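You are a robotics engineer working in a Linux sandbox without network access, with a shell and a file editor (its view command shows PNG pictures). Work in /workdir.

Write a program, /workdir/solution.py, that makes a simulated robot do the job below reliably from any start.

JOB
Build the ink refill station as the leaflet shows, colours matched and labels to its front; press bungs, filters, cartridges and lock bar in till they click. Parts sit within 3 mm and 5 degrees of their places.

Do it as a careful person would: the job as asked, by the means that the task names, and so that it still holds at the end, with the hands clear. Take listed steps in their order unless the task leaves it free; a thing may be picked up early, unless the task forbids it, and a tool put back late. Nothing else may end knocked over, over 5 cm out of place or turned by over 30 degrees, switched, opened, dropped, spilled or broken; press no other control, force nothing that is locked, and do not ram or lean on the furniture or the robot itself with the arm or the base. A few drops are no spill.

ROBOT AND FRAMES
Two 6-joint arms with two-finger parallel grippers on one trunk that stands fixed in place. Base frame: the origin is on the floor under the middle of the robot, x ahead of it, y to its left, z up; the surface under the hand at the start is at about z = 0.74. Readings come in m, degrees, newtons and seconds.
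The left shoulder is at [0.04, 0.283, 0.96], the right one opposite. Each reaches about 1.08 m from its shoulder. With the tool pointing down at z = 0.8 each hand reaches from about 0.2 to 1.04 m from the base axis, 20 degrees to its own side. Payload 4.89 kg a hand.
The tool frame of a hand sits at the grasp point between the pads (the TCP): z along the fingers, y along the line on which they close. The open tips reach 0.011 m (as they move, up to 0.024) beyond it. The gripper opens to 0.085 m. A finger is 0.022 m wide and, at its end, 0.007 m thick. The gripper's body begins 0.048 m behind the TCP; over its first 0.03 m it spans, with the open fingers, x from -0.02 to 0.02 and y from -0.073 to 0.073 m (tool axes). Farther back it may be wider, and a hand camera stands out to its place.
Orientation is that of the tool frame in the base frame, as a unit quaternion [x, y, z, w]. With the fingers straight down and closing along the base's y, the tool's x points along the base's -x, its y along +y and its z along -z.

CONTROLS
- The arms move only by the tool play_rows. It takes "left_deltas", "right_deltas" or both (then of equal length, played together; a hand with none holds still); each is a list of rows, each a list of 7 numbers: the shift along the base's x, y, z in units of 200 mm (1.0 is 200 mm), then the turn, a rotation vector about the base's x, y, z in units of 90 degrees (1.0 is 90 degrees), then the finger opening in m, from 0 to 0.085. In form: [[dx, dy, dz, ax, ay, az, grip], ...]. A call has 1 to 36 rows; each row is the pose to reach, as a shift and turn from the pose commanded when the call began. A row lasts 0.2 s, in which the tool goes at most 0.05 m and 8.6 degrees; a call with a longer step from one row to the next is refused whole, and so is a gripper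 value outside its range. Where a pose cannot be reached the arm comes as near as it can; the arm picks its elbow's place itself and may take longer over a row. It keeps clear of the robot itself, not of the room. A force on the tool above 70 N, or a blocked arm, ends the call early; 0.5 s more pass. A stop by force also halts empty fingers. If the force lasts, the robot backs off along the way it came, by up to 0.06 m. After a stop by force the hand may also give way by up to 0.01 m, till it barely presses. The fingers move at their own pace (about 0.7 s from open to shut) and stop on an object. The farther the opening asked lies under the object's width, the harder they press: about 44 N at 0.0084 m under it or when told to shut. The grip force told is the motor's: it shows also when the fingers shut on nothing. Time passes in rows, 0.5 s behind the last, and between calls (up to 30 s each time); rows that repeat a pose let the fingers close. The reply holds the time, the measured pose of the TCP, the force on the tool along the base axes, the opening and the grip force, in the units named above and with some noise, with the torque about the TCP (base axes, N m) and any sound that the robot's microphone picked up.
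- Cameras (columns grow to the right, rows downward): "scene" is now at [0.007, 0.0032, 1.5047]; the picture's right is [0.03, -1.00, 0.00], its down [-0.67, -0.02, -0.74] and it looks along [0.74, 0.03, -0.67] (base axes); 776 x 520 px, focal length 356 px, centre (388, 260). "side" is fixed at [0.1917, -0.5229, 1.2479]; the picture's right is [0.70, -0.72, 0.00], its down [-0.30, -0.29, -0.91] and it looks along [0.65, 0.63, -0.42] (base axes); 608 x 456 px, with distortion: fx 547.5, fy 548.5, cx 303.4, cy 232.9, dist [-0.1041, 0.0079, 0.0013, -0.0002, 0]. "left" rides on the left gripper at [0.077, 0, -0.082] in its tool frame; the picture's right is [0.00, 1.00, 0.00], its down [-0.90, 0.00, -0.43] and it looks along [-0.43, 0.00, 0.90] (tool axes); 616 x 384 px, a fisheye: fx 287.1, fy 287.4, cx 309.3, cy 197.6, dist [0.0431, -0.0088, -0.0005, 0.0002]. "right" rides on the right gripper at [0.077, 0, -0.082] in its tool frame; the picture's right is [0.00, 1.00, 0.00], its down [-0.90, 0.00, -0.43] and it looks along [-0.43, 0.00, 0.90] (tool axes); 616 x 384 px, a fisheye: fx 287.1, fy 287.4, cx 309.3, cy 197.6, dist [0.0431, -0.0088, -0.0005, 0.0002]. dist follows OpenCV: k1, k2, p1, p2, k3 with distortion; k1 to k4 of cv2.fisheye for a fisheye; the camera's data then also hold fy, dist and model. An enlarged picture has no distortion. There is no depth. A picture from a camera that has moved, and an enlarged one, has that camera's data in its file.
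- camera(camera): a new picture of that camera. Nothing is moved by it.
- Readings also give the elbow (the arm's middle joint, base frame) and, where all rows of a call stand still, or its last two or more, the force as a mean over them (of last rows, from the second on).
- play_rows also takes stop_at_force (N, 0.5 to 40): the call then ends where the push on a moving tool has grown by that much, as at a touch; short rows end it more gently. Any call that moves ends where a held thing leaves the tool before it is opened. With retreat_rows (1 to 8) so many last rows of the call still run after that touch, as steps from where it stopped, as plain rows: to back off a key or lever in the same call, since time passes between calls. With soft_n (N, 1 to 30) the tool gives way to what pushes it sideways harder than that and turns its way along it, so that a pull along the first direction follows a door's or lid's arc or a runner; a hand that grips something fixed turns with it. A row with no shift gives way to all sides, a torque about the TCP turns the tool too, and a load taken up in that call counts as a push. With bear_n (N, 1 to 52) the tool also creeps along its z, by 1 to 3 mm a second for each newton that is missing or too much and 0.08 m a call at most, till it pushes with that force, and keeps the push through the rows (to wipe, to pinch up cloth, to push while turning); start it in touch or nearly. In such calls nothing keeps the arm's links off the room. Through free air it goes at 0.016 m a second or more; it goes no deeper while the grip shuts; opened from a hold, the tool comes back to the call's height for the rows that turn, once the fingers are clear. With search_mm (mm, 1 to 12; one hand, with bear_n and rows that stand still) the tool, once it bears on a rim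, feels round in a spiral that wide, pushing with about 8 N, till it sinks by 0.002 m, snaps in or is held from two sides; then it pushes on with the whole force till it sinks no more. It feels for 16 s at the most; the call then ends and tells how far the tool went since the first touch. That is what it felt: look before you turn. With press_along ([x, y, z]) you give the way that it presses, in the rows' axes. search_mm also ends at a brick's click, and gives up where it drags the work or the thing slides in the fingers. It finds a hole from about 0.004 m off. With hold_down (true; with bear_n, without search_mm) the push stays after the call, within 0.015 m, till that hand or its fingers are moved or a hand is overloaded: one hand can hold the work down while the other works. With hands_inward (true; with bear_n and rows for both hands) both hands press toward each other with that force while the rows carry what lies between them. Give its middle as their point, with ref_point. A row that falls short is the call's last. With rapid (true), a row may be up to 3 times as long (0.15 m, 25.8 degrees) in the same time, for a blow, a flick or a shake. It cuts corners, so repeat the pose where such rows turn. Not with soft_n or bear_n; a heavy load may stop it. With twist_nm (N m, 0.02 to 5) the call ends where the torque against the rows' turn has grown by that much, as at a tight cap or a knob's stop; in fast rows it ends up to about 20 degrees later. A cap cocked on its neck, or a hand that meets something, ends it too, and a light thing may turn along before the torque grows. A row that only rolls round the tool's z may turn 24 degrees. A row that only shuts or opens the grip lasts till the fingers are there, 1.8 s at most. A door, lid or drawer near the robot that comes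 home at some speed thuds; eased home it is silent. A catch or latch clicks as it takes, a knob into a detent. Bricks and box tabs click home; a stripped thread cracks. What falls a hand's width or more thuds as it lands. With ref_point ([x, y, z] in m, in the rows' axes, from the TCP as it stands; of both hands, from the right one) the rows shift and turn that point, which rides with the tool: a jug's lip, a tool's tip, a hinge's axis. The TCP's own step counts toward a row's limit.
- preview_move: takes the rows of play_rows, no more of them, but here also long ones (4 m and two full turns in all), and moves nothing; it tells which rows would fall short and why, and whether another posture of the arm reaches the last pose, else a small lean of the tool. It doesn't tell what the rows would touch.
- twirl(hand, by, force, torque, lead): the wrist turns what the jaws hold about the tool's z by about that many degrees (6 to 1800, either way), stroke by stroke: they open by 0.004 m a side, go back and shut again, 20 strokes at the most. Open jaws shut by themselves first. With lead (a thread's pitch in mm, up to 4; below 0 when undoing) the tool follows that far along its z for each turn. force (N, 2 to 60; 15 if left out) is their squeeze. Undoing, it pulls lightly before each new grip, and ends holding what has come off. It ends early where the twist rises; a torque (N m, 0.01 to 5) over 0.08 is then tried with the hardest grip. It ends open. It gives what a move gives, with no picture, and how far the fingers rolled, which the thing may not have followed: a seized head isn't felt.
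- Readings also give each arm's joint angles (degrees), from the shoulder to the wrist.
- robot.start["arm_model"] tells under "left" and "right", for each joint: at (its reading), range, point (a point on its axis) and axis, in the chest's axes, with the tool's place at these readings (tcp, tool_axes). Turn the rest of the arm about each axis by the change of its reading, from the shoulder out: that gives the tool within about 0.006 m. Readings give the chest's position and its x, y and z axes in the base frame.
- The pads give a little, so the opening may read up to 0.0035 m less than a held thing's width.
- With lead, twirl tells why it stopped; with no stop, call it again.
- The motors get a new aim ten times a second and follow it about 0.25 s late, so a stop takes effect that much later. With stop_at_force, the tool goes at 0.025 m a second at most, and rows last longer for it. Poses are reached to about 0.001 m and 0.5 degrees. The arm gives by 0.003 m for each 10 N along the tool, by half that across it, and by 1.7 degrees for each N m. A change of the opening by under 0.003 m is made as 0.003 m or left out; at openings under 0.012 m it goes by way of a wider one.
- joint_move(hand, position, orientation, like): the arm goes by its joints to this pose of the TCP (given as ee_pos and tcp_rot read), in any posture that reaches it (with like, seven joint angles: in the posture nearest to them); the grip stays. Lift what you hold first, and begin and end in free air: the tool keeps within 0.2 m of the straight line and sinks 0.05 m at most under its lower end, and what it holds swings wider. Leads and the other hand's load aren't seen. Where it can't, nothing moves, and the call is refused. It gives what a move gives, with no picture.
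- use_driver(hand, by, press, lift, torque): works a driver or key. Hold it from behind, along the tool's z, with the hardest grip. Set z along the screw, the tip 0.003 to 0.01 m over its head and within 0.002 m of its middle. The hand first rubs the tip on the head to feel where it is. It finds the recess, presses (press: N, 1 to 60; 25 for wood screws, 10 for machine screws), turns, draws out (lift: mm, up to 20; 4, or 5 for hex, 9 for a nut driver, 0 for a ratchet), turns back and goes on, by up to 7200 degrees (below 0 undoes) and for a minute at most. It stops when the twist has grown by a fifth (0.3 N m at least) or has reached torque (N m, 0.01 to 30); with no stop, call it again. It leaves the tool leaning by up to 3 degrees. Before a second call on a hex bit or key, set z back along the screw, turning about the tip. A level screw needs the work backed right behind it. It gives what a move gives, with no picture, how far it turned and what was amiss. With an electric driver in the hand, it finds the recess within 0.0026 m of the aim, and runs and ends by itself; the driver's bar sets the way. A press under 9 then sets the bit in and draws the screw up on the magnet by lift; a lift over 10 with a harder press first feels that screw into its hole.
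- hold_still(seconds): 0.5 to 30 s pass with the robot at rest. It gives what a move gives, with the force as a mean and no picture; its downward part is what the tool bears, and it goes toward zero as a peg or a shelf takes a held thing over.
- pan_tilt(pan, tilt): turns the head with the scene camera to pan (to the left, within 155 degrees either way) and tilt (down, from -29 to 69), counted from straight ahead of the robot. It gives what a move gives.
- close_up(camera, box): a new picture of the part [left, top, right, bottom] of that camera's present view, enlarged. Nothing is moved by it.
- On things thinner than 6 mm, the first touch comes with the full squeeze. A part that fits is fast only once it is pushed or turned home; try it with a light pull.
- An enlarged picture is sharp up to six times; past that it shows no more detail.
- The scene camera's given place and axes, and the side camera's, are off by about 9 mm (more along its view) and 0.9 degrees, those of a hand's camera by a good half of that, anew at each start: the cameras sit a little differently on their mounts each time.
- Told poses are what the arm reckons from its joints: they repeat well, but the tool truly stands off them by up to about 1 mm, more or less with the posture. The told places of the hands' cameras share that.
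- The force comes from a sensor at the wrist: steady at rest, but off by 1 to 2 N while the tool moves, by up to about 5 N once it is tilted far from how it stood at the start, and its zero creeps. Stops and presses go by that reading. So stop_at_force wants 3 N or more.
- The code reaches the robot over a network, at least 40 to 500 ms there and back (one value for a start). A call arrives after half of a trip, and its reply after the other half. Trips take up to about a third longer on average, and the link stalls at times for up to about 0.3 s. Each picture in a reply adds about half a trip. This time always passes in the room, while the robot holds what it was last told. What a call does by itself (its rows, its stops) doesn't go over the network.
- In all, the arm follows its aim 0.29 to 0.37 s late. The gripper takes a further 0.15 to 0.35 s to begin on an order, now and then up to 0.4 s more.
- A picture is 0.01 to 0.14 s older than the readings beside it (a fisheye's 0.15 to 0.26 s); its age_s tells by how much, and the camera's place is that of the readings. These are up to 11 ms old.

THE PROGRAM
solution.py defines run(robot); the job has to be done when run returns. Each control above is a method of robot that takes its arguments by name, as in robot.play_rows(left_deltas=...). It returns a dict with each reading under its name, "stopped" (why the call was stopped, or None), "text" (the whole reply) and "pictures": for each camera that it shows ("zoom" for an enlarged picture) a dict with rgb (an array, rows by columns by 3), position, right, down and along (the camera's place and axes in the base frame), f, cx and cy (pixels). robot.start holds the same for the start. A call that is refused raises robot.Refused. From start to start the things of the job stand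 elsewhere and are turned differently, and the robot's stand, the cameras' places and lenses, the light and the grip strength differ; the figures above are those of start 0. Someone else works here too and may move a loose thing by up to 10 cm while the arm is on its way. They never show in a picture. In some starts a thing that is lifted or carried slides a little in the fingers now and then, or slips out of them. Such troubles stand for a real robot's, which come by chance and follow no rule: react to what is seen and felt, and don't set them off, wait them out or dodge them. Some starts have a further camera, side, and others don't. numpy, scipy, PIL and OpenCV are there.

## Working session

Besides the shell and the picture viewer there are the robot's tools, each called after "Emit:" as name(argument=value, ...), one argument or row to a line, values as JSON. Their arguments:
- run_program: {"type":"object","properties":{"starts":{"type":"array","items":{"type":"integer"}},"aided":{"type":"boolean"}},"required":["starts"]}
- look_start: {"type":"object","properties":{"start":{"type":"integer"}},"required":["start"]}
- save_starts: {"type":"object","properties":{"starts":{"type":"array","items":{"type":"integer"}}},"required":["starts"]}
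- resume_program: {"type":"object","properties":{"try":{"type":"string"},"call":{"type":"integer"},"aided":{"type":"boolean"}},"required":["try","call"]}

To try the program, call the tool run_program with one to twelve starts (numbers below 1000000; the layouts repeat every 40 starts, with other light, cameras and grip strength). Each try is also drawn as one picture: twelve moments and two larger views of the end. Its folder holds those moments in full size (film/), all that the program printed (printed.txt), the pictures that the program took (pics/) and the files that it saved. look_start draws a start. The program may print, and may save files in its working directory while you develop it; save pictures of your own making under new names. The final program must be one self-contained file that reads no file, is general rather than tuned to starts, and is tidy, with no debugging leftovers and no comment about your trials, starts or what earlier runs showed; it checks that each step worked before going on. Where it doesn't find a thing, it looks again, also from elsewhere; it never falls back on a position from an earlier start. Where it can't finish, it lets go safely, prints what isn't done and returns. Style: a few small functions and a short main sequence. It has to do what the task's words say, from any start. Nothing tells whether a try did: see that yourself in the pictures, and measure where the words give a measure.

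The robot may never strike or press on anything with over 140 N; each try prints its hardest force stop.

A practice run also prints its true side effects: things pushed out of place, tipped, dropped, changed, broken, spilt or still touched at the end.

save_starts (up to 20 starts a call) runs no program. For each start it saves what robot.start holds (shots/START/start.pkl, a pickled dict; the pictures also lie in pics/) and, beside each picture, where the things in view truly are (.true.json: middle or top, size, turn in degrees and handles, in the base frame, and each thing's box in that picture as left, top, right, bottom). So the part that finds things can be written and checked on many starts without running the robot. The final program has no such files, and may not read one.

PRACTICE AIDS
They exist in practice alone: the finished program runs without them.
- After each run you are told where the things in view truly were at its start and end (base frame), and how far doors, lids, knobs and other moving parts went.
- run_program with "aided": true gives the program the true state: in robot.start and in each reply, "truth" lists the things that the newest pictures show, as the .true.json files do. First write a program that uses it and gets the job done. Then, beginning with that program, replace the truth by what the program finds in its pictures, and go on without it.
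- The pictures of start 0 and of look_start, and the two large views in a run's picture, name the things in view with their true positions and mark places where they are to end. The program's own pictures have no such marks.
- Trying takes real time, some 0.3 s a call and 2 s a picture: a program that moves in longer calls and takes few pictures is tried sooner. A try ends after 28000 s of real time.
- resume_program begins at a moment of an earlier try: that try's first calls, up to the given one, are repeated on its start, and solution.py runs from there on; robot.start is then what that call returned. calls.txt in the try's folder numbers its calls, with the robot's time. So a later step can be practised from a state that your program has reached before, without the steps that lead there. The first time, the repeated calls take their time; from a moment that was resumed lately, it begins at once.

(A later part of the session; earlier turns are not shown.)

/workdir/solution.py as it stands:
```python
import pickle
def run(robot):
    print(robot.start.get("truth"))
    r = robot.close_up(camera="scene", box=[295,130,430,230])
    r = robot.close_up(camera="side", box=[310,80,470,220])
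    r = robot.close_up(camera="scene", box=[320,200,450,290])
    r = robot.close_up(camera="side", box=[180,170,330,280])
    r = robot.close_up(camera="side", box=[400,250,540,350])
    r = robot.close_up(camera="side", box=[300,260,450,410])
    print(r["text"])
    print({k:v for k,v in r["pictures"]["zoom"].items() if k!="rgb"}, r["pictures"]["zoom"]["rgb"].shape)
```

View /workdir/runs/003_start0/film.png

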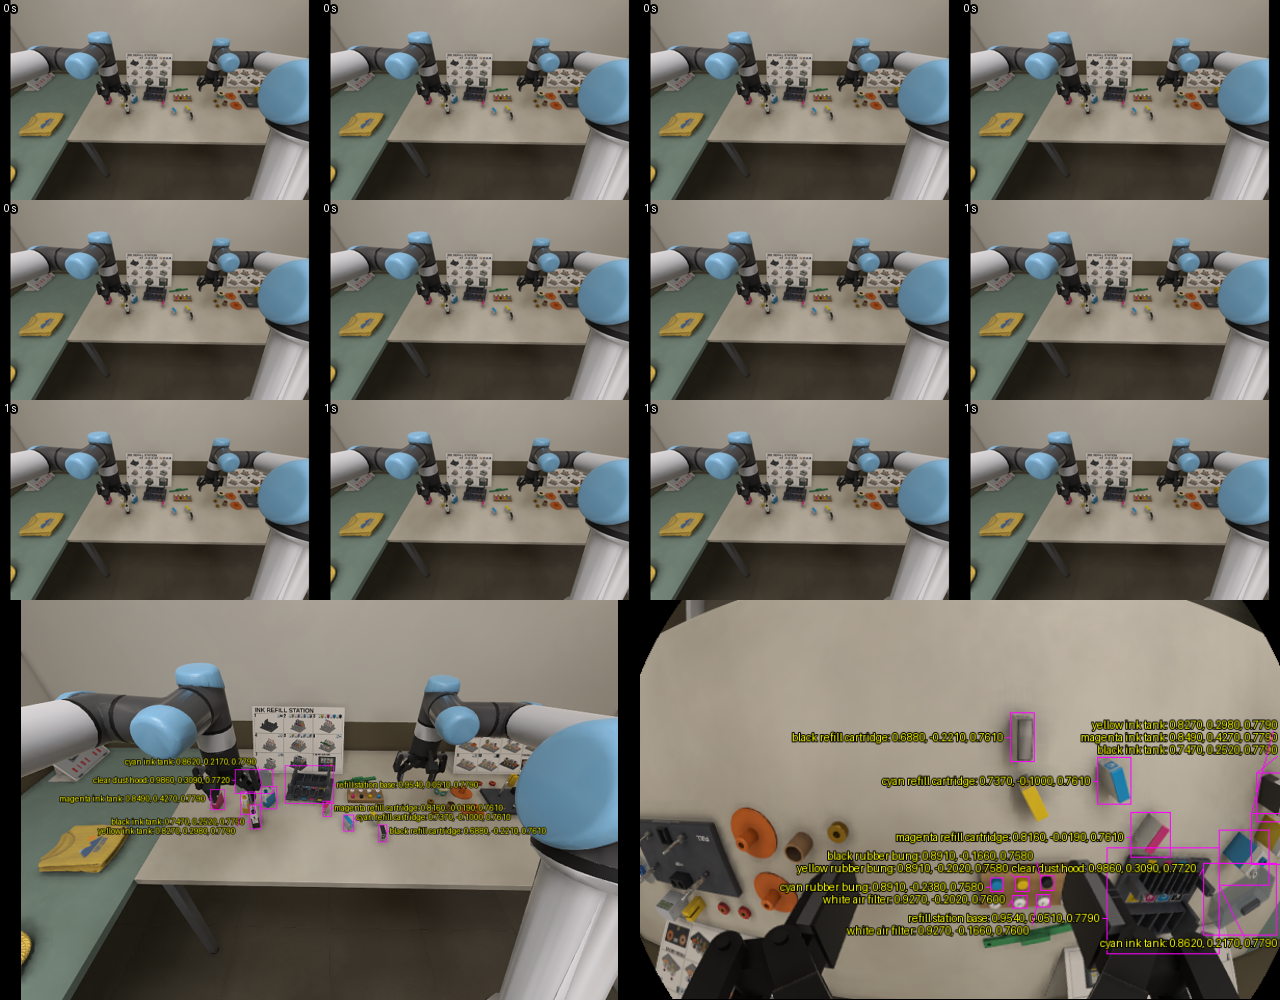

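View /workdir/runs/003_start0/pics/001_zoom.png

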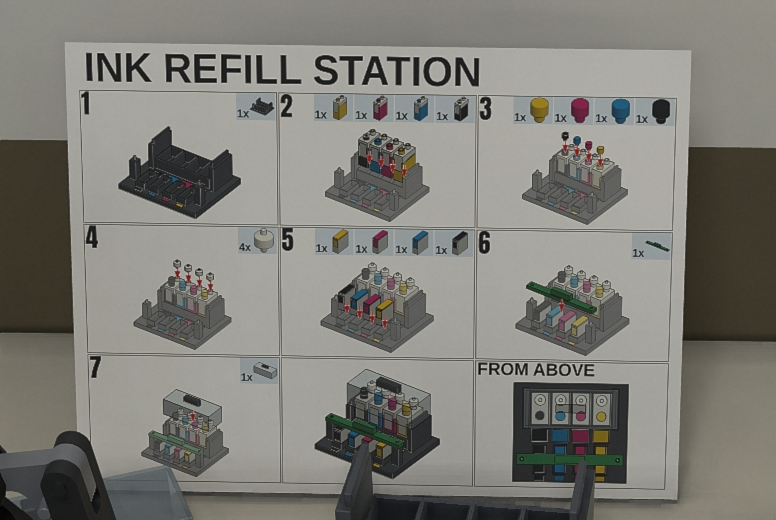

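View /workdir/runs/003_start0/pics/003_zoom.png

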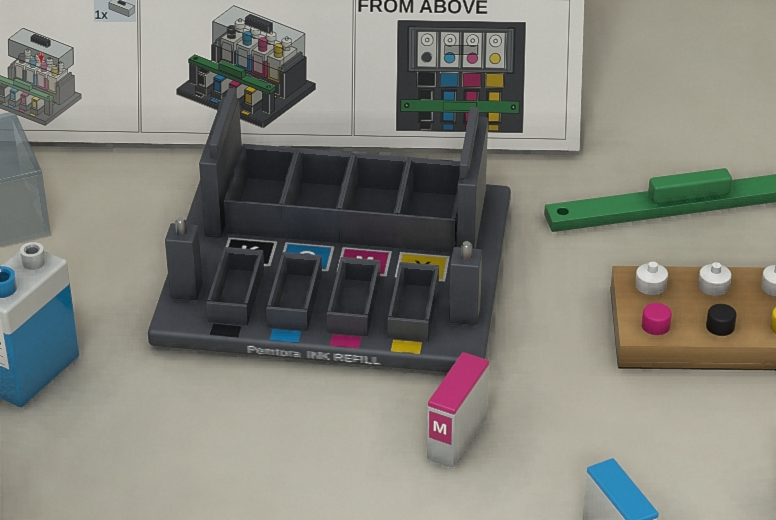

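View /workdir/runs/003_start0/pics/004_zoom.png

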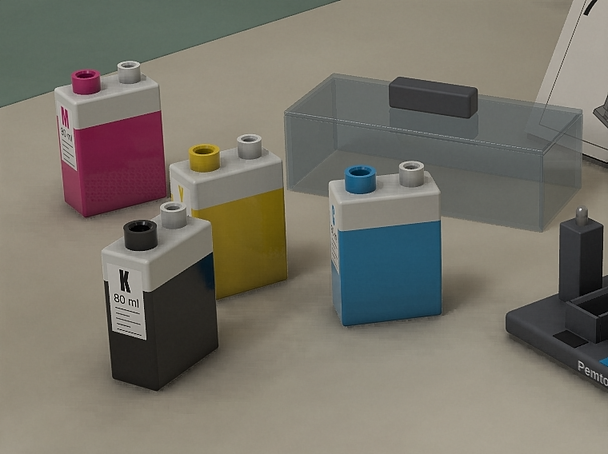

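View /workdir/runs/003_start0/pics/005_zoom.png

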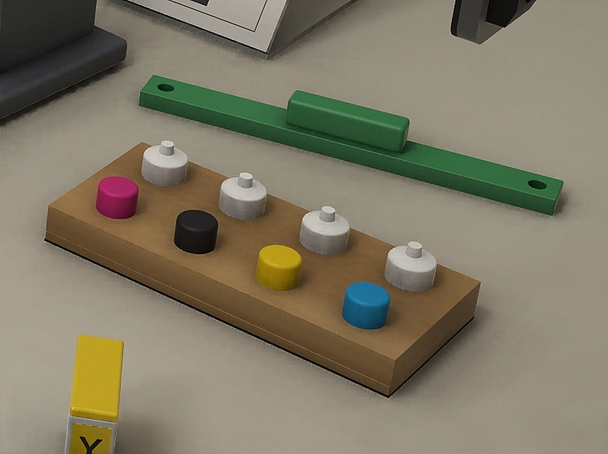

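View /workdir/runs/003_start0/pics/006_zoom.png

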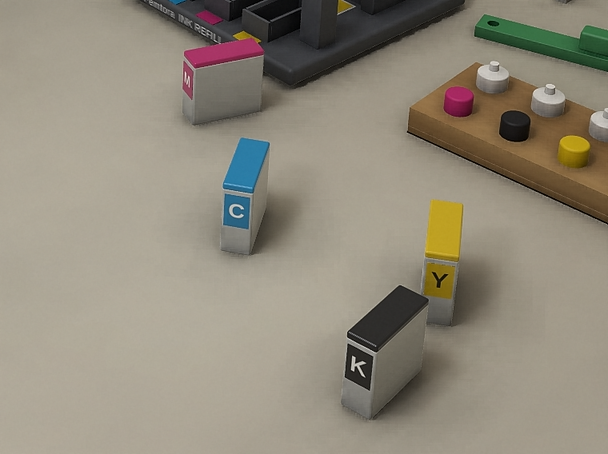

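```bash
cd /workdir; mkdir -p dev; python3 - <<'E'
import json,glob,pickle,collections,numpy as np
A=collections.defaultdict(list)
for s in range(40):
    T={}
    for f in glob.glob(f'/workdir/shots/{s}/pics/*.true.json'):
        for t in json.load(open(f))['things']:
            T[(t['name'],tuple(t['centre']))]=t
    for t in T.values(): A[t['name']].append(t['centre']+[t['yaw']]+t['size']+[t['tilt']])
np.set_printoptions(suppress=True,precision=3,linewidth=200)
for k,v in A.items():
    v=np.array(v);print(k,len(v),v.min(0),v.max(0))
for s in range(40):
    d=pickle.load(open(f'/workdir/shots/{s}/start.pkl','rb'))
    p=d['pictures']
    print(s,d['head pan, tilt'],d['chest position'],p['scene']['f'],p['scene']['position'],p['side']['position'],p['left']['f'],p['left']['cx'],p['left']['cy'], p['right']['f'])
from PIL import Image
ims=[Image.fromarray(pickle.load(open(f'/workdir/shots/{s}/start.pkl','rb'))['pictures']['scene']['rgb']).crop((150,110,640,370)) for s in range(40)]
for j in range(2):
    M=Image.new('RGB',(490*4,260*5))
    for i in range(20): M.paste(ims[j*20+i],(i%4*490,i//4*260))
    M.save(f'dev/all{j}.png')
E
```

```text
refill station base 40 [   0.853    0.038    0.779 -110.       0.19     0.164    0.078    0.   ] [  0.954   0.081   0.779 -68.      0.19    0.164   0.078   0.   ]
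black ink tank 40 [   0.714    0.203    0.779 -133.       0.028    0.052    0.079    0.   ] [  0.87    0.352   0.779 -64.      0.028   0.052   0.079   0.   ]
cyan ink tank 40 [   0.705    0.092    0.779 -126.       0.028    0.052    0.079    0.   ] [  0.916   0.228   0.779 -52.      0.028   0.052   0.079   0.   ]
magenta ink tank 40 [   0.708    0.267    0.779 -126.       0.028    0.052    0.079    0.   ] [  0.962   0.455   0.779 -58.      0.028   0.052   0.079   0.   ]
yellow ink tank 40 [   0.725    0.156    0.779 -122.       0.028    0.052    0.079    0.   ] [  0.879   0.33    0.779 -49.      0.028   0.052   0.079   0.   ]
clear dust hood 40 [   0.881    0.246    0.772 -116.       0.156    0.065    0.064    0.   ] [  1.024   0.344   0.772 -64.      0.156   0.065   0.064   0.   ]
black rubber bung 40 [   0.878   -0.193    0.758 -104.       0.016    0.016    0.019    0.   ] [  0.911  -0.108   0.758 -76.      0.016   0.016   0.019   0.   ]
white air filter 120 [   0.912   -0.23     0.76  -104.       0.018    0.018    0.023    0.   ] [  0.948  -0.067   0.76  -76.      0.018   0.018   0.023   0.   ]
black refill cartridge 40 [   0.685   -0.3      0.761 -117.       0.016    0.044    0.042    0.   ] [  0.941  -0.113   0.761 -48.      0.016   0.044   0.042   0.   ]
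cyan rubber bung 40 [   0.875   -0.265    0.758 -104.       0.016    0.016    0.019    0.   ] [  0.913  -0.179   0.758 -76.      0.016   0.016   0.019   0.   ]
cyan refill cartridge 40 [   0.7     -0.154    0.761 -125.       0.016    0.044    0.042    0.   ] [  0.883  -0.005   0.761 -51.      0.016   0.044   0.042   0.   ]
magenta rubber bung 40 [   0.877   -0.157    0.758 -104.       0.016    0.016    0.019    0.   ] [  0.912  -0.073   0.758 -76.      0.016   0.016   0.019   0.   ]
magenta refill cartridge 40 [   0.685   -0.132    0.761 -126.       0.016    0.044    0.042    0.   ] [  0.938   0.04    0.761 -53.      0.016   0.044   0.042   0.   ]
yellow rubber bung 40 [   0.876   -0.229    0.758 -104.       0.016    0.016    0.019    0.   ] [  0.911  -0.144   0.758 -76.      0.016   0.016   0.019   0.   ]
0 [2.0, 42.1] [0.0, 0.0, 0.9599] 355.6 [0.007 0.003 1.505] [ 0.192 -0.523  1.248] 287.1 309.3 197.6 287.1
1 [7.8, 42.4] [0.0001, 0.0, 0.96] 320.7 [0.006 0.013 1.504] [ 0.498 -0.714  1.168] 287.1 309.3 197.6 287.1
2 [7.2, 42.9] [0.0002, 0.0001, 0.9598] 310.2 [0.006 0.011 1.503] [ 0.409 -0.749  1.057] 287.1 309.3 197.6 287.1
3 [7.5, 42.7] [0.0001, -0.0001, 0.96] 387.7 [0.006 0.012 1.504] [ 0.423 -1.109  1.103] 287.1 309.3 197.6 287.1
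4 [2.3, 41.8] [0.0001, 0.0, 0.96] 395.4 [0.007 0.004 1.505] [ 0.205 -0.998  1.16 ] 287.1 309.3 197.6 287.1
5 [3.7, 38.4] [-0.0, 0.0, 0.96] 335.8 [0.01  0.006 1.511] [ 0.324 -0.703  1.138] 287.1 309.3 197.6 287.1
6 [15.7, 42.5] [-0.0, 0.0001, 0.9601] 322.8 [0.003 0.025 1.504] [ 0.197 -0.562  1.122] 287.1 309.3 197.6 287.1
7 [3.4, 35.8] [0.0, -0.0, 0.96] 294.9 [0.012 0.006 1.515] [ 0.276 -0.63   1.146] 287.1 309.3 197.6 287.1
8 [8.7, 43.9] [-0.0001, 0.0, 0.9601] 360.9 [0.004 0.014 1.502] [ 0.193 -0.963  1.204] 287.1 309.3 197.6 287.1
9 [10.9, 43.2] [-0.0, -0.0, 0.9601] 381.3 [0.004 0.017 1.503] [ 0.292 -0.651  1.054] 287.1 309.3 197.6 287.1
10 [5.9, 42.5] [-0.0001, 0.0, 0.9601] 332.5 [0.006 0.009 1.504] [0.49  0.897 1.256] 287.1 309.3 197.6 287.1
11 [2.3, 42.5] [-0.0001, -0.0, 0.9601] 295.1 [0.006 0.004 1.504] [ 0.633 -0.698  1.28 ] 287.1 309.3 197.6 287.1
12 [-8.3, 40.7] [-0.0001, -0.0001, 0.96] 301.4 [ 0.007 -0.014  1.507] [ 0.525 -0.692  1.268] 287.1 309.3 197.6 287.1
13 [12.6, 43.4] [-0.0001, 0.0, 0.9598] 353.5 [0.004 0.02  1.503] [ 0.047 -0.532  1.228] 287.1 309.3 197.6 287.1
14 [4.2, 41.8] [0.0, 0.0, 0.96] 311.9 [0.017 0.008 1.496] [0.355 0.739 1.099] 287.1 309.3 197.6 287.1
15 [4.0, 42.6] [0.0003, 0.0001, 0.96] 401.1 [0.006 0.006 1.504] [ 0.211 -0.565  1.146] 287.1 309.3 197.6 287.1
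16 [4.0, 39.1] [0.0002, -0.0, 0.9599] 390.4 [0.009 0.007 1.51 ] [ 0.453 -0.696  1.289] 287.1 309.3 197.6 287.1
17 [3.3, 33.8] [0.0, 0.0, 0.96] 385.7 [0.013 0.006 1.518] [ 0.224 -0.93   1.297] 287.1 309.3 197.6 287.1
18 [9.3, 43.8] [0.0, -0.0, 0.96] 301.3 [0.004 0.015 1.502] [ 0.426 -1.106  1.186] 287.1 309.3 197.6 287.1
19 [-3.2, 38.3] [0.0, 0.0001, 0.9602] 337.6 [ 0.01  -0.005  1.511] [ 0.524 -0.774  1.096] 287.1 309.3 197.6 287.1
20 [1.9, 38.0] [-0.0, 0.0001, 0.9599] 346.5 [0.01  0.003 1.511] [ 0.198 -0.629  1.122] 287.1 309.3 197.6 287.1
21 [19.7, 44.3] [-0.0001, -0.0, 0.9599] 344.9 [-0.     0.031  1.501] [ 0.598 -0.731  1.282] 287.1 309.3 197.6 287.1
22 [2.8, 42.1] [-0.0, 0.0001, 0.9599] 381.4 [0.007 0.005 1.505] [ 0.564 -0.762  1.183] 287.1 309.3 197.6 287.1
23 [1.1, 42.3] [0.0001, -0.0001, 0.9601] 296.7 [0.007 0.002 1.504] [ 0.545 -0.729  1.224] 287.1 309.3 197.6 287.1
24 [15.7, 33.4] [0.0, -0.0001, 0.96] 392.7 [0.01  0.027 1.519] [ 0.523 -0.756  1.128] 287.1 309.3 197.6 287.1
25 [6.6, 42.6] [0.0001, 0.0, 0.96] 290.6 [0.006 0.011 1.504] [ 0.427 -0.717  1.08 ] 287.1 309.3 197.6 287.1
26 [-0.9, 43.0] [0.0001, 0.0003, 0.9599] 324.7 [ 0.006 -0.001  1.503] [ 0.692 -0.887  1.108] 287.1 309.3 197.6 287.1
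27 [6.0, 42.7] [0.0001, -0.0001, 0.9598] 344.2 [0.006 0.01  1.504] [ 0.369 -0.694  1.123] 287.1 309.3 197.6 287.1
28 [7.0, 35.8] [-0.0002, 0.0, 0.9601] 344.6 [0.011 0.012 1.515] [ 0.318 -0.643  1.259] 287.1 309.3 197.6 287.1
29 [-1.0, 43.1] [-0.0001, 0.0001, 0.96] 345.3 [ 0.006 -0.002  1.503] [ 0.4   -1.117  1.18 ] 287.1 309.3 197.6 287.1
30 [6.5, 38.8] [-0.0, -0.0001, 0.9601] 384.2 [0.009 0.011 1.51 ] [ 0.305 -0.632  1.22 ] 287.1 309.3 197.6 287.1
31 [4.5, 43.2] [-0.0001, -0.0001, 0.96] 326.5 [0.006 0.007 1.503] [ 0.238 -0.607  1.091] 287.1 309.3 197.6 287.1
32 [6.8, 42.0] [-0.0001, -0.0, 0.96] 301.2 [0.006 0.011 1.505] [ 0.13  -0.914  1.159] 287.1 309.3 197.6 287.1
33 [6.2, 42.5] [0.0002, -0.0, 0.96] 334.2 [0.006 0.01  1.504] [ 0.707 -0.7    1.271] 287.1 309.3 197.6 287.1
34 [0.7, 41.7] [0.0001, -0.0, 0.96] 355.8 [0.01  0.001 1.503] [ 0.276 -1.048  1.208] 287.1 309.3 197.6 287.1
35 [2.5, 41.9] [0.0, -0.0001, 0.9601] 341.8 [0.007 0.004 1.505] [ 0.237 -0.517  1.272] 287.1 309.3 197.6 287.1
36 [0.3, 42.3] [0.0, -0.0, 0.96] 372.3 [0.007 0.001 1.504] [ 0.438 -0.732  1.059] 287.1 309.3 197.6 287.1
37 [7.2, 41.5] [-0.0003, 0.0, 0.9599] 321.3 [0.007 0.012 1.506] [ 0.349 -0.628  1.255] 287.1 309.3 197.6 287.1
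38 [4.4, 43.5] [-0.0001, 0.0001, 0.9599] 310.5 [0.005 0.007 1.502] [ 0.575 -0.722  1.26 ] 287.1 309.3 197.6 287.1
39 [8.7, 42.5] [0.0002, -0.0001, 0.9599] 373.5 [0.006 0.014 1.504] [ 0.206 -0.576  1.086] 287.1 309.3 197.6 287.1
```

View /workdir/dev/all0.png

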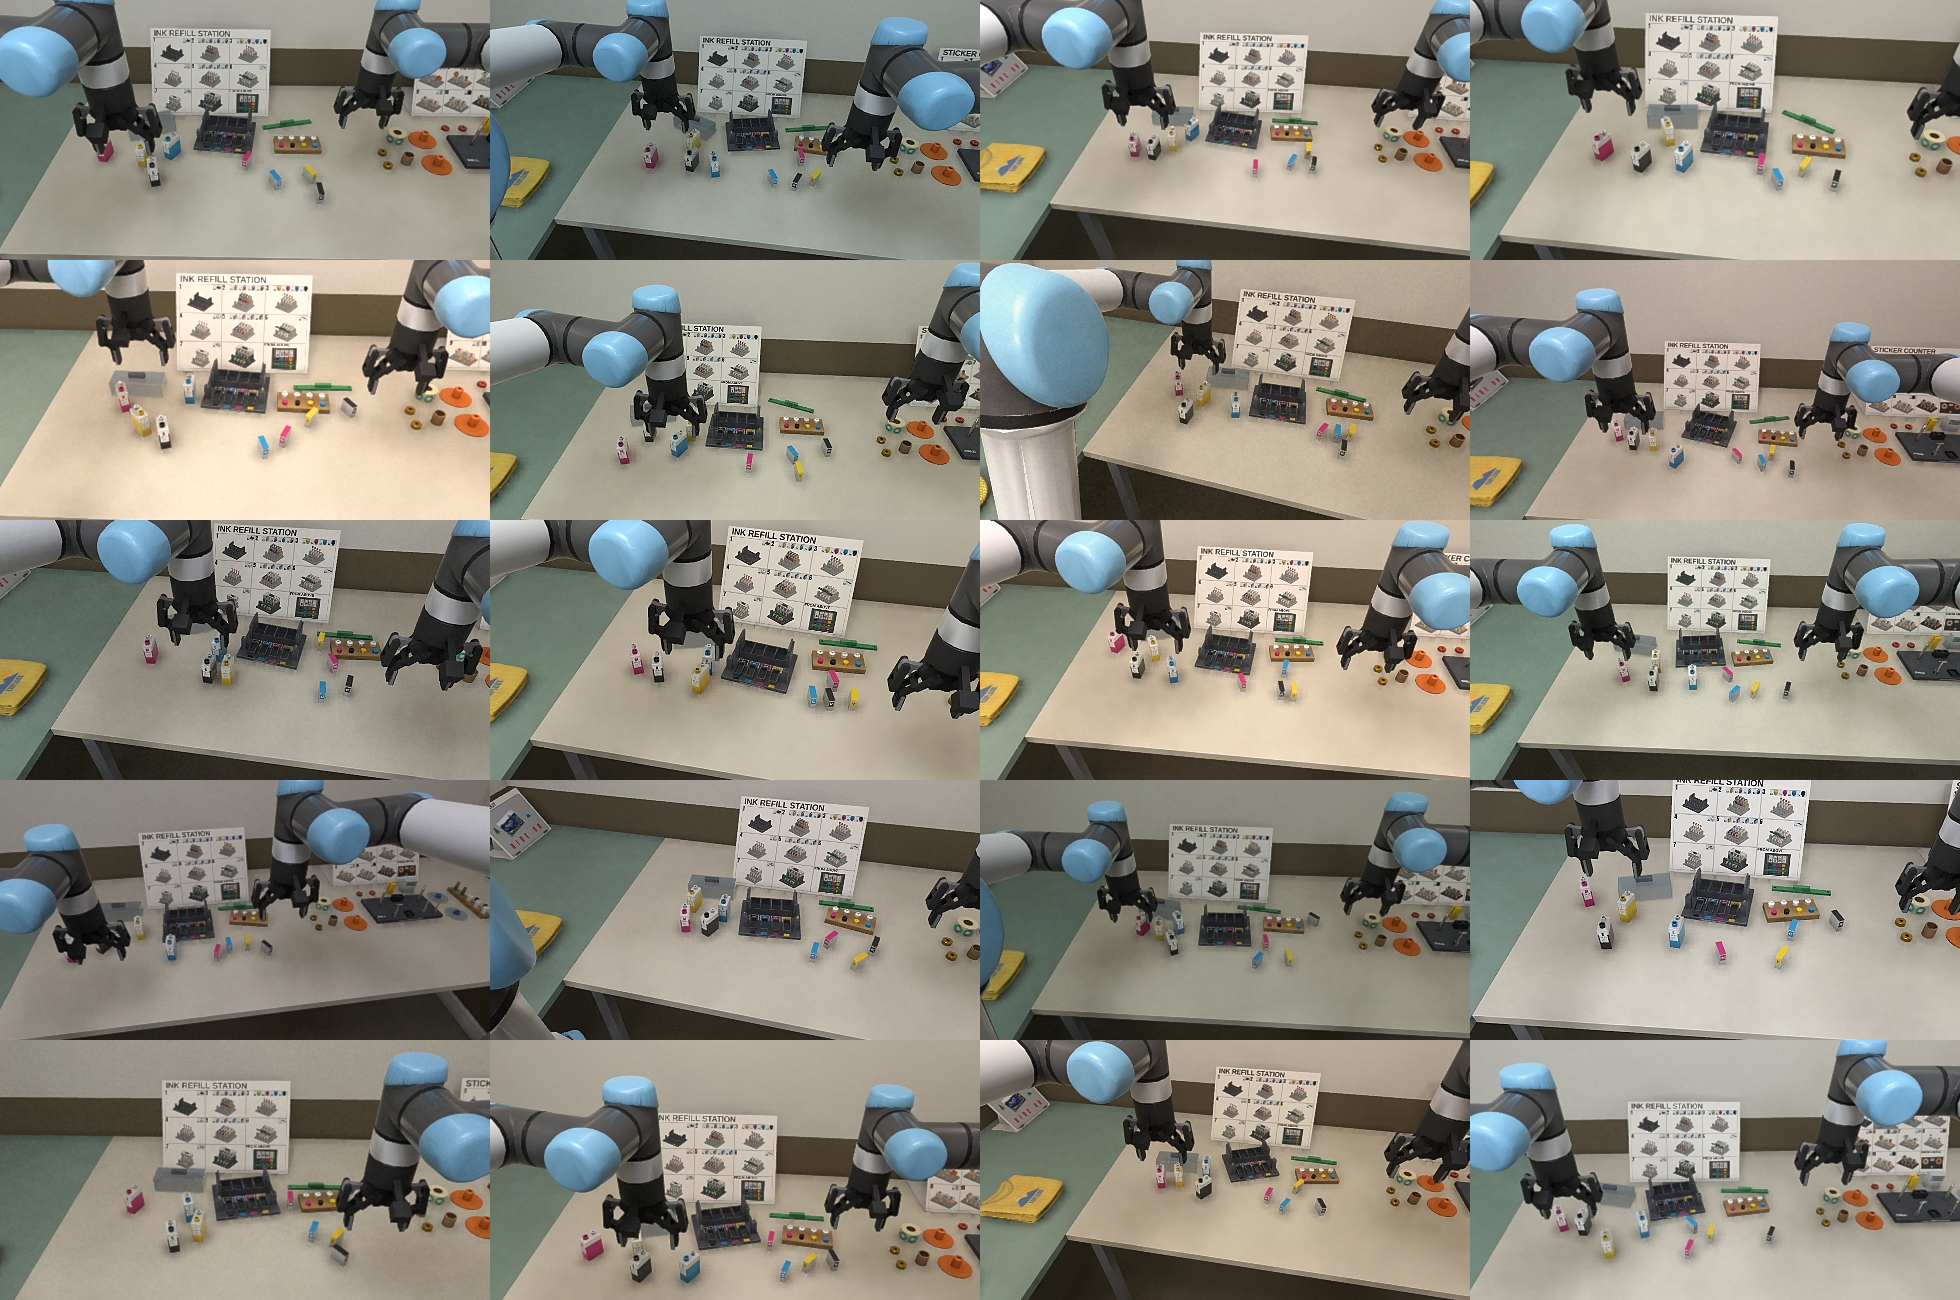

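View /workdir/dev/all1.png

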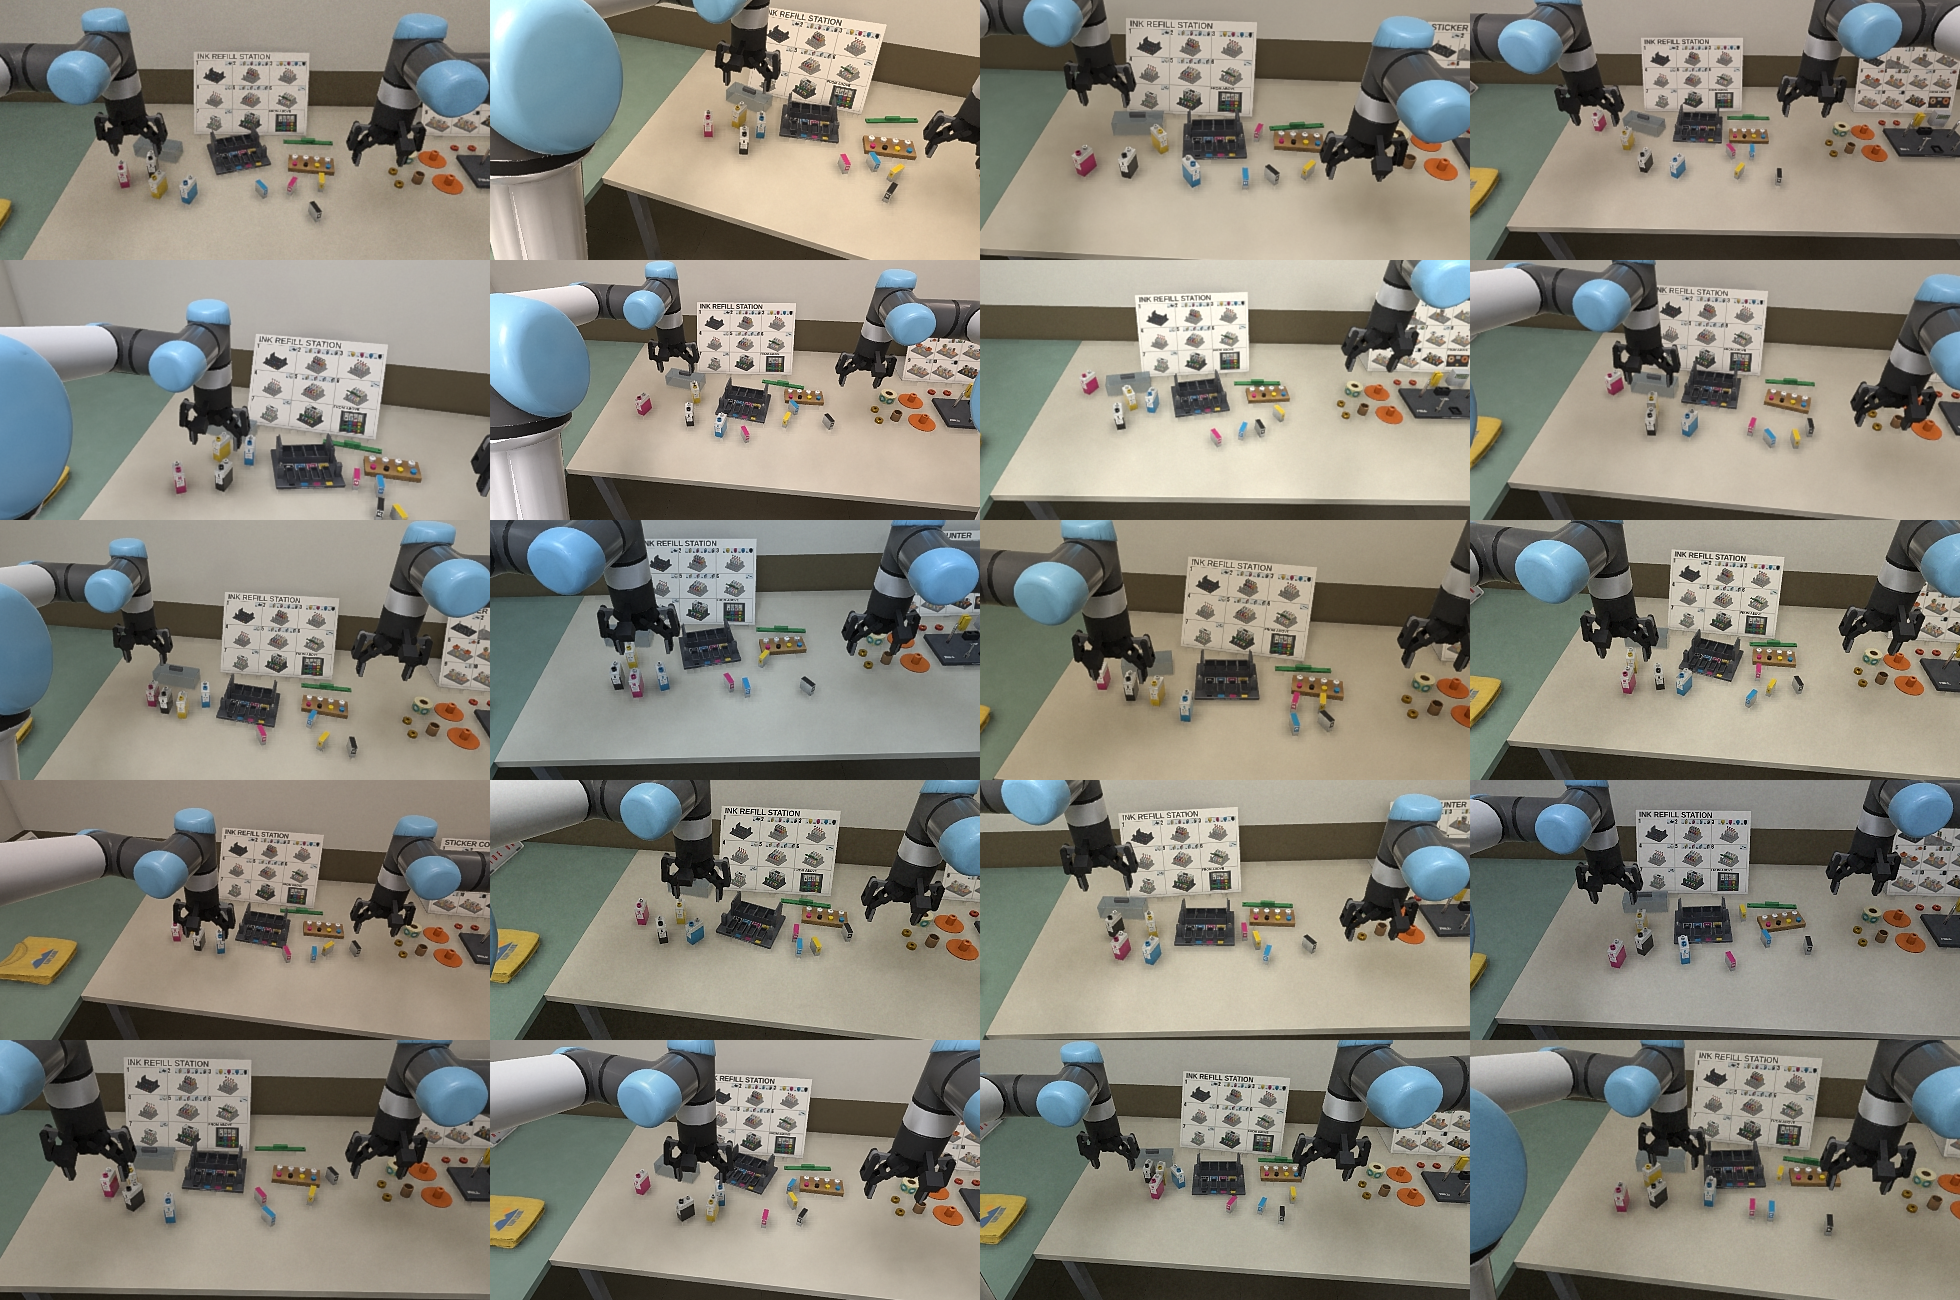

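```bash
cd /workdir; cat > dev/basic.py <<'E'
import time, pickle, numpy as np
from scipy.spatial.transform import Rotation as Rot
DOWN = Rot.from_quat([0,1,0,0])
def ori(yaw, pitch=0): return Rot.from_euler('z',yaw,degrees=True)*Rot.from_euler('y',pitch,degrees=True)*DOWN
class B:
    def __init__(s, robot):
        s.robot=robot; s.r=robot.start; s.grip={h:min(0.085,robot.start[h+'_width']) if robot.start[h+'_grasp_force']<1 else 0 for h in('left','right')}; s.log=[]
    def pose(s,h): return np.array(s.r[h+'_ee_pos']), Rot.from_quat(s.r[h+'_tcp_rot'])
    def go(s,h,p=None,R=None,grip=None,hold=1,step=0.04,**kw):
        p0,R0=s.pose(h)
        if grip is not None: s.grip[h]=grip
        d=np.zeros(3) if p is None else np.array(p)-p0
        w=np.zeros(3) if R is None else (R*R0.inv()).as_rotvec(degrees=True)
        n=int(max(1,np.ceil(np.linalg.norm(d)/step),np.ceil(np.linalg.norm(w)/8)))
        rows=[[*map(float,d*min(1,k/n)/0.2),*map(float,w*min(1,k/n)/90),s.grip[h]] for k in range(1,n+1+hold)]
        t=time.time()
        s.r=s.robot.play_rows(**{h+'_deltas':rows},**kw)
        p1,R1=s.pose(h)
        print('go',h,'t',s.r['t'],'real %.1f'%(time.time()-t),'pos',p1,'err',np.round((p1-p0-d)*1000,1), None if R is None else np.round((R1*R.inv()).as_rotvec(degrees=True),2),s.r['stopped'],'F',s.r[h+'_force'],'w',s.r[h+'_width'],s.r[h+'_grasp_force'],list(s.r['pictures']),s.r[h+'_joint angles'])
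        return s.r
    def pic(s,h,box=None,tag=''):
        t=time.time()
        r=s.robot.camera(camera=h) if box is None else s.robot.close_up(camera=h,box=box)
        p=dict(list(r['pictures'].values())[0]); p['cam']=h; p['tag']=tag; p['box']=box
        if h in('left','right'): p['tcp']=s.r[h+'_ee_pos'];p['quat']=s.r[h+'_tcp_rot'];p['width']=s.r[h+'_width']
        p['truth']=r.get('truth')
        s.log.append(p); print('pic',len(s.log)-1,h,tag,box,'real %.1f'%(time.time()-t),p['rgb'].shape,p['f'],p['cx'],p['cy'],p['along'])
        return r
    def save(s): pickle.dump(s.log,open('log.pkl','wb'))
E
cat dev/basic.py > solution.py; cat >> solution.py <<'E'
def run(robot):
    b=B(robot)
    r=b.go('right',[0.88,0.0,0.93],ori(0)); print(r['text']); print([k for k in r])
    r=b.pic('right'); print(r['text']); print([k for k in r])
    r=b.pic('right',[200,100,500,290]); print(r['text'])
    r=b.pic('right',[0,0,616,384]); print(r['text'])
    r=b.pic('right',[300,150,400,250]); print(r['text'])
    b.go('right',grip=0.0,hold=3); b.pic('right'); b.pic('right',[230,230,390,330])
    b.go('right',grip=0.03,hold=3); b.pic('right')
    b.go('right',[0.95,0.05,0.9],ori(0),grip=0.085); b.pic('right')
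    b.go('right',[1.0,0.1,0.9],ori(0)); b.pic('right')
    b.go('right',[1.03,0.13,0.9],ori(0))
    b.go('right',[0.95,0.05,0.9],ori(90)); b.pic('right'); b.pic('side')
    b.go('right',[0.95,0.05,0.9],ori(0))
    b.go('right',[0.95,0.05,0.9],ori(-90)); b.pic('right')
    b.go('right',[0.7,-0.3,0.95],ori(0))
    b.go('left',[0.95,0.05,0.92],ori(-90)); b.pic('left')
    b.go('left',[1.02,-0.02,0.92],ori(-90))
    b.go('left',[1.02,0.3,0.92],ori(-90)); b.pic('left'); b.pic('side')
    b.save()
E
```

```text
(no output)
```

Emit:
run_program(
  starts=[0],
)

```text
start 0: the program ran to its end; ended at 25 s after 28 calls; force stops 0; side effects: none; picture: runs/004_start0/film.png
truly, at the start (base frame, m): refill station base middle [0.954, 0.051, 0.779], turned -97.0 degrees; black ink tank middle [0.747, 0.252, 0.779], turned -74.0 degrees; cyan ink tank middle [0.862, 0.217, 0.779], turned -121.0 degrees; magenta ink tank middle [0.849, 0.427, 0.779], turned -101.0 degrees; yellow ink tank middle [0.827, 0.298, 0.779], turned -101.0 degrees; clear dust hood middle [0.986, 0.309, 0.772], turned -67.0 degrees; black rubber bung middle [0.891, -0.166, 0.758], turned -90.0 degrees; white air filter middle [0.927, -0.13, 0.76], turned -90.0 degrees; black refill cartridge middle [0.688, -0.221, 0.761], turned -87.0 degrees; cyan rubber bung middle [0.891, -0.238, 0.758], turned -90.0 degrees; white air filter middle [0.927, -0.166, 0.76], turned -90.0 degrees; cyan refill cartridge middle [0.737, -0.1, 0.761], turned -62.0 degrees; magenta rubber bung middle [0.891, -0.13, 0.758], turned -90.0 degrees; white air filter middle [0.927, -0.202, 0.76], turned -90.0 degrees; magenta refill cartridge middle [0.816, -0.019, 0.761], turned -115.0 degrees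; yellow rubber bung middle [0.891, -0.202, 0.758], turned -90.0 degrees
truly, at the end (base frame, m): refill station base middle [0.954, 0.051, 0.779], turned -97.0 degrees; black ink tank middle [0.747, 0.252, 0.779], turned -74.0 degrees; cyan ink tank middle [0.862, 0.217, 0.779], turned -121.0 degrees; magenta ink tank middle [0.849, 0.427, 0.779], turned -101.0 degrees; yellow ink tank middle [0.827, 0.298, 0.779], turned -101.0 degrees; clear dust hood middle [0.986, 0.309, 0.772], turned -67.0 degrees; black rubber bung middle [0.891, -0.166, 0.758], turned -90.0 degrees; white air filter middle [0.927, -0.13, 0.76], turned -90.0 degrees; black refill cartridge middle [0.688, -0.221, 0.761], turned -87.0 degrees; cyan rubber bung middle [0.891, -0.238, 0.758], turned -90.0 degrees; white air filter middle [0.927, -0.166, 0.76], turned -90.0 degrees; cyan refill cartridge middle [0.737, -0.1, 0.761], turned -62.0 degrees; magenta rubber bung middle [0.891, -0.13, 0.758], turned -90.0 degrees; white air filter middle [0.927, -0.202, 0.76], turned -90.0 degrees; magenta refill cartridge middle [0.816, -0.019, 0.761], turned -115.0 degrees; yellow rubber bung middle [0.891, -0.202, 0.758], turned -90.0 degrees
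-0.9012]
go right t 10.2 real 1.1 pos [ 0.8662 -0.0202  0.9332] err [-83.8 -70.2  33.2] [ 0.23 -0.34 -0.11] None F [-0.4, -0.6, 0.2] w 0.0852 0.1 [] [17.8, 74.2, 0.0, 1.2, 75.7, 90.0, 17.9]
pic 7 right  None real 1.4 (384, 616, 3) 287.1 309.3 197.6 [ 0.4354  0.0021 -0.9002]
go right t 11.3 real 0.6 pos [ 0.8662 -0.0202  0.9332] err [-133.8 -120.2   33.2] [ 0.23 -0.34 -0.11] None F [-0.3, -0.4, 0.5] w 0.0852 0.0 [] [17.8, 74.2, 0.0, 1.2, 75.7, 90.0, 17.9]
pic 8 right  None real 1.5 (384, 616, 3) 287.1 309.3 197.6 [ 0.4354  0.0021 -0.9002]
go right t 12.4 real 0.7 pos [ 0.8666 -0.0194  0.9326] err [-163.4 -149.4   32.6] [ 0.23 -0.46 -0.11] None F [-0.1, -0.1, 0.7] w 0.0852 0.1 [] [17.8, 74.3, 0.0, 1.2, 76.0, 89.9, 18.0]
go right t 13.4 real 0.7 pos [ 0.8689 -0.0171  0.9305] err [-81.1 -67.1  30.5] [  0.98  -0.63 -86.44] None F [-0.4, -0.1, 1.0] w 0.0852 0.0 [] [18.0, 74.3, 0.0, 1.5, 76.9, 90.0, 14.3]
pic 9 right  None real 1.4 (384, 616, 3) 287.1 309.3 197.6 [ 0.4449  0.0322 -0.895 ]
pic 10 side  None real 0.8 (456, 608, 3) 547.5 303.4 232.9 [ 0.6509  0.6302 -0.4234]
go right t 14.7 real 0.7 pos [ 0.8686 -0.016   0.9307] err [-81.4 -66.   30.7] [ 0.34 -1.03  3.67] None F [0.3, -0.2, 0.9] w 0.0852 0.0 [] [18.0, 74.5, 0.0, 1.3, 76.8, 90.0, 14.4]
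go right t 15.7 real 0.6 pos [ 0.8702 -0.0148  0.928 ] err [-79.8 -64.8  28. ] [-0.36 -1.62 89.88] None F [0.4, -0.7, 0.4] w 0.0852 0.1 [] [17.9, 74.7, 0.0, 1.2, 77.2, 89.6, 18.1]
pic 11 right  None real 1.4 (384, 616, 3) 287.1 309.3 197.6 [ 0.4483  0.0112 -0.8938]
go right t 18.7 real 2.0 pos [ 0.7004 -0.3001  0.9502] err [ 0.4 -0.1  0.2] [-0.34  0.   -0.23] None F [0.1, 0.2, 0.8] w 0.0852 0.1 [] [-1.2, 24.6, 0.0, 88.5, 113.1, 90.3, -1.0]
go left t 22.2 real 2.4 pos [0.8881 0.0739 0.94  ] err [-61.9  23.9  20. ] [ 0.08 -0.24 12.82] None F [-0.1, 0.8, -0.6] w 0.0852 0.1 [] [14.1, 73.2, 0.0, 2.1, 75.6, 90.2, -63.0]
pic 12 left  None real 1.5 (384, 616, 3) 287.1 309.3 197.6 [ 0.1008 -0.418  -0.9028]
go left t 23.4 real 0.7 pos [0.8885 0.0729 0.9391] err [-131.5   92.9   19.1] [-0.08 -0.41 12.34] None F [0.2, 0.2, -0.5] w 0.0852 0.0 [] [14.2, 73.8, 0.0, 1.1, 75.3, 90.1, -63.5]
go left t 24.4 real 0.6 pos [0.9007 0.0986 0.9373] err [-119.3 -201.4   17.3] [-0.49 -0.49 11.28] None F [0.3, -0.1, -0.6] w 0.0852 0.0 [] [12.3, 74.0, 0.0, 1.1, 75.7, 89.6, -66.4]
pic 13 left  None real 1.8 (384, 616, 3) 287.1 309.3 197.6 [ 0.0926 -0.4299 -0.8981]
pic 14 side  None real 0.8 (456, 608, 3) 547.5 303.4 232.9 [ 0.6509  0.6302 -0.4234]
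```

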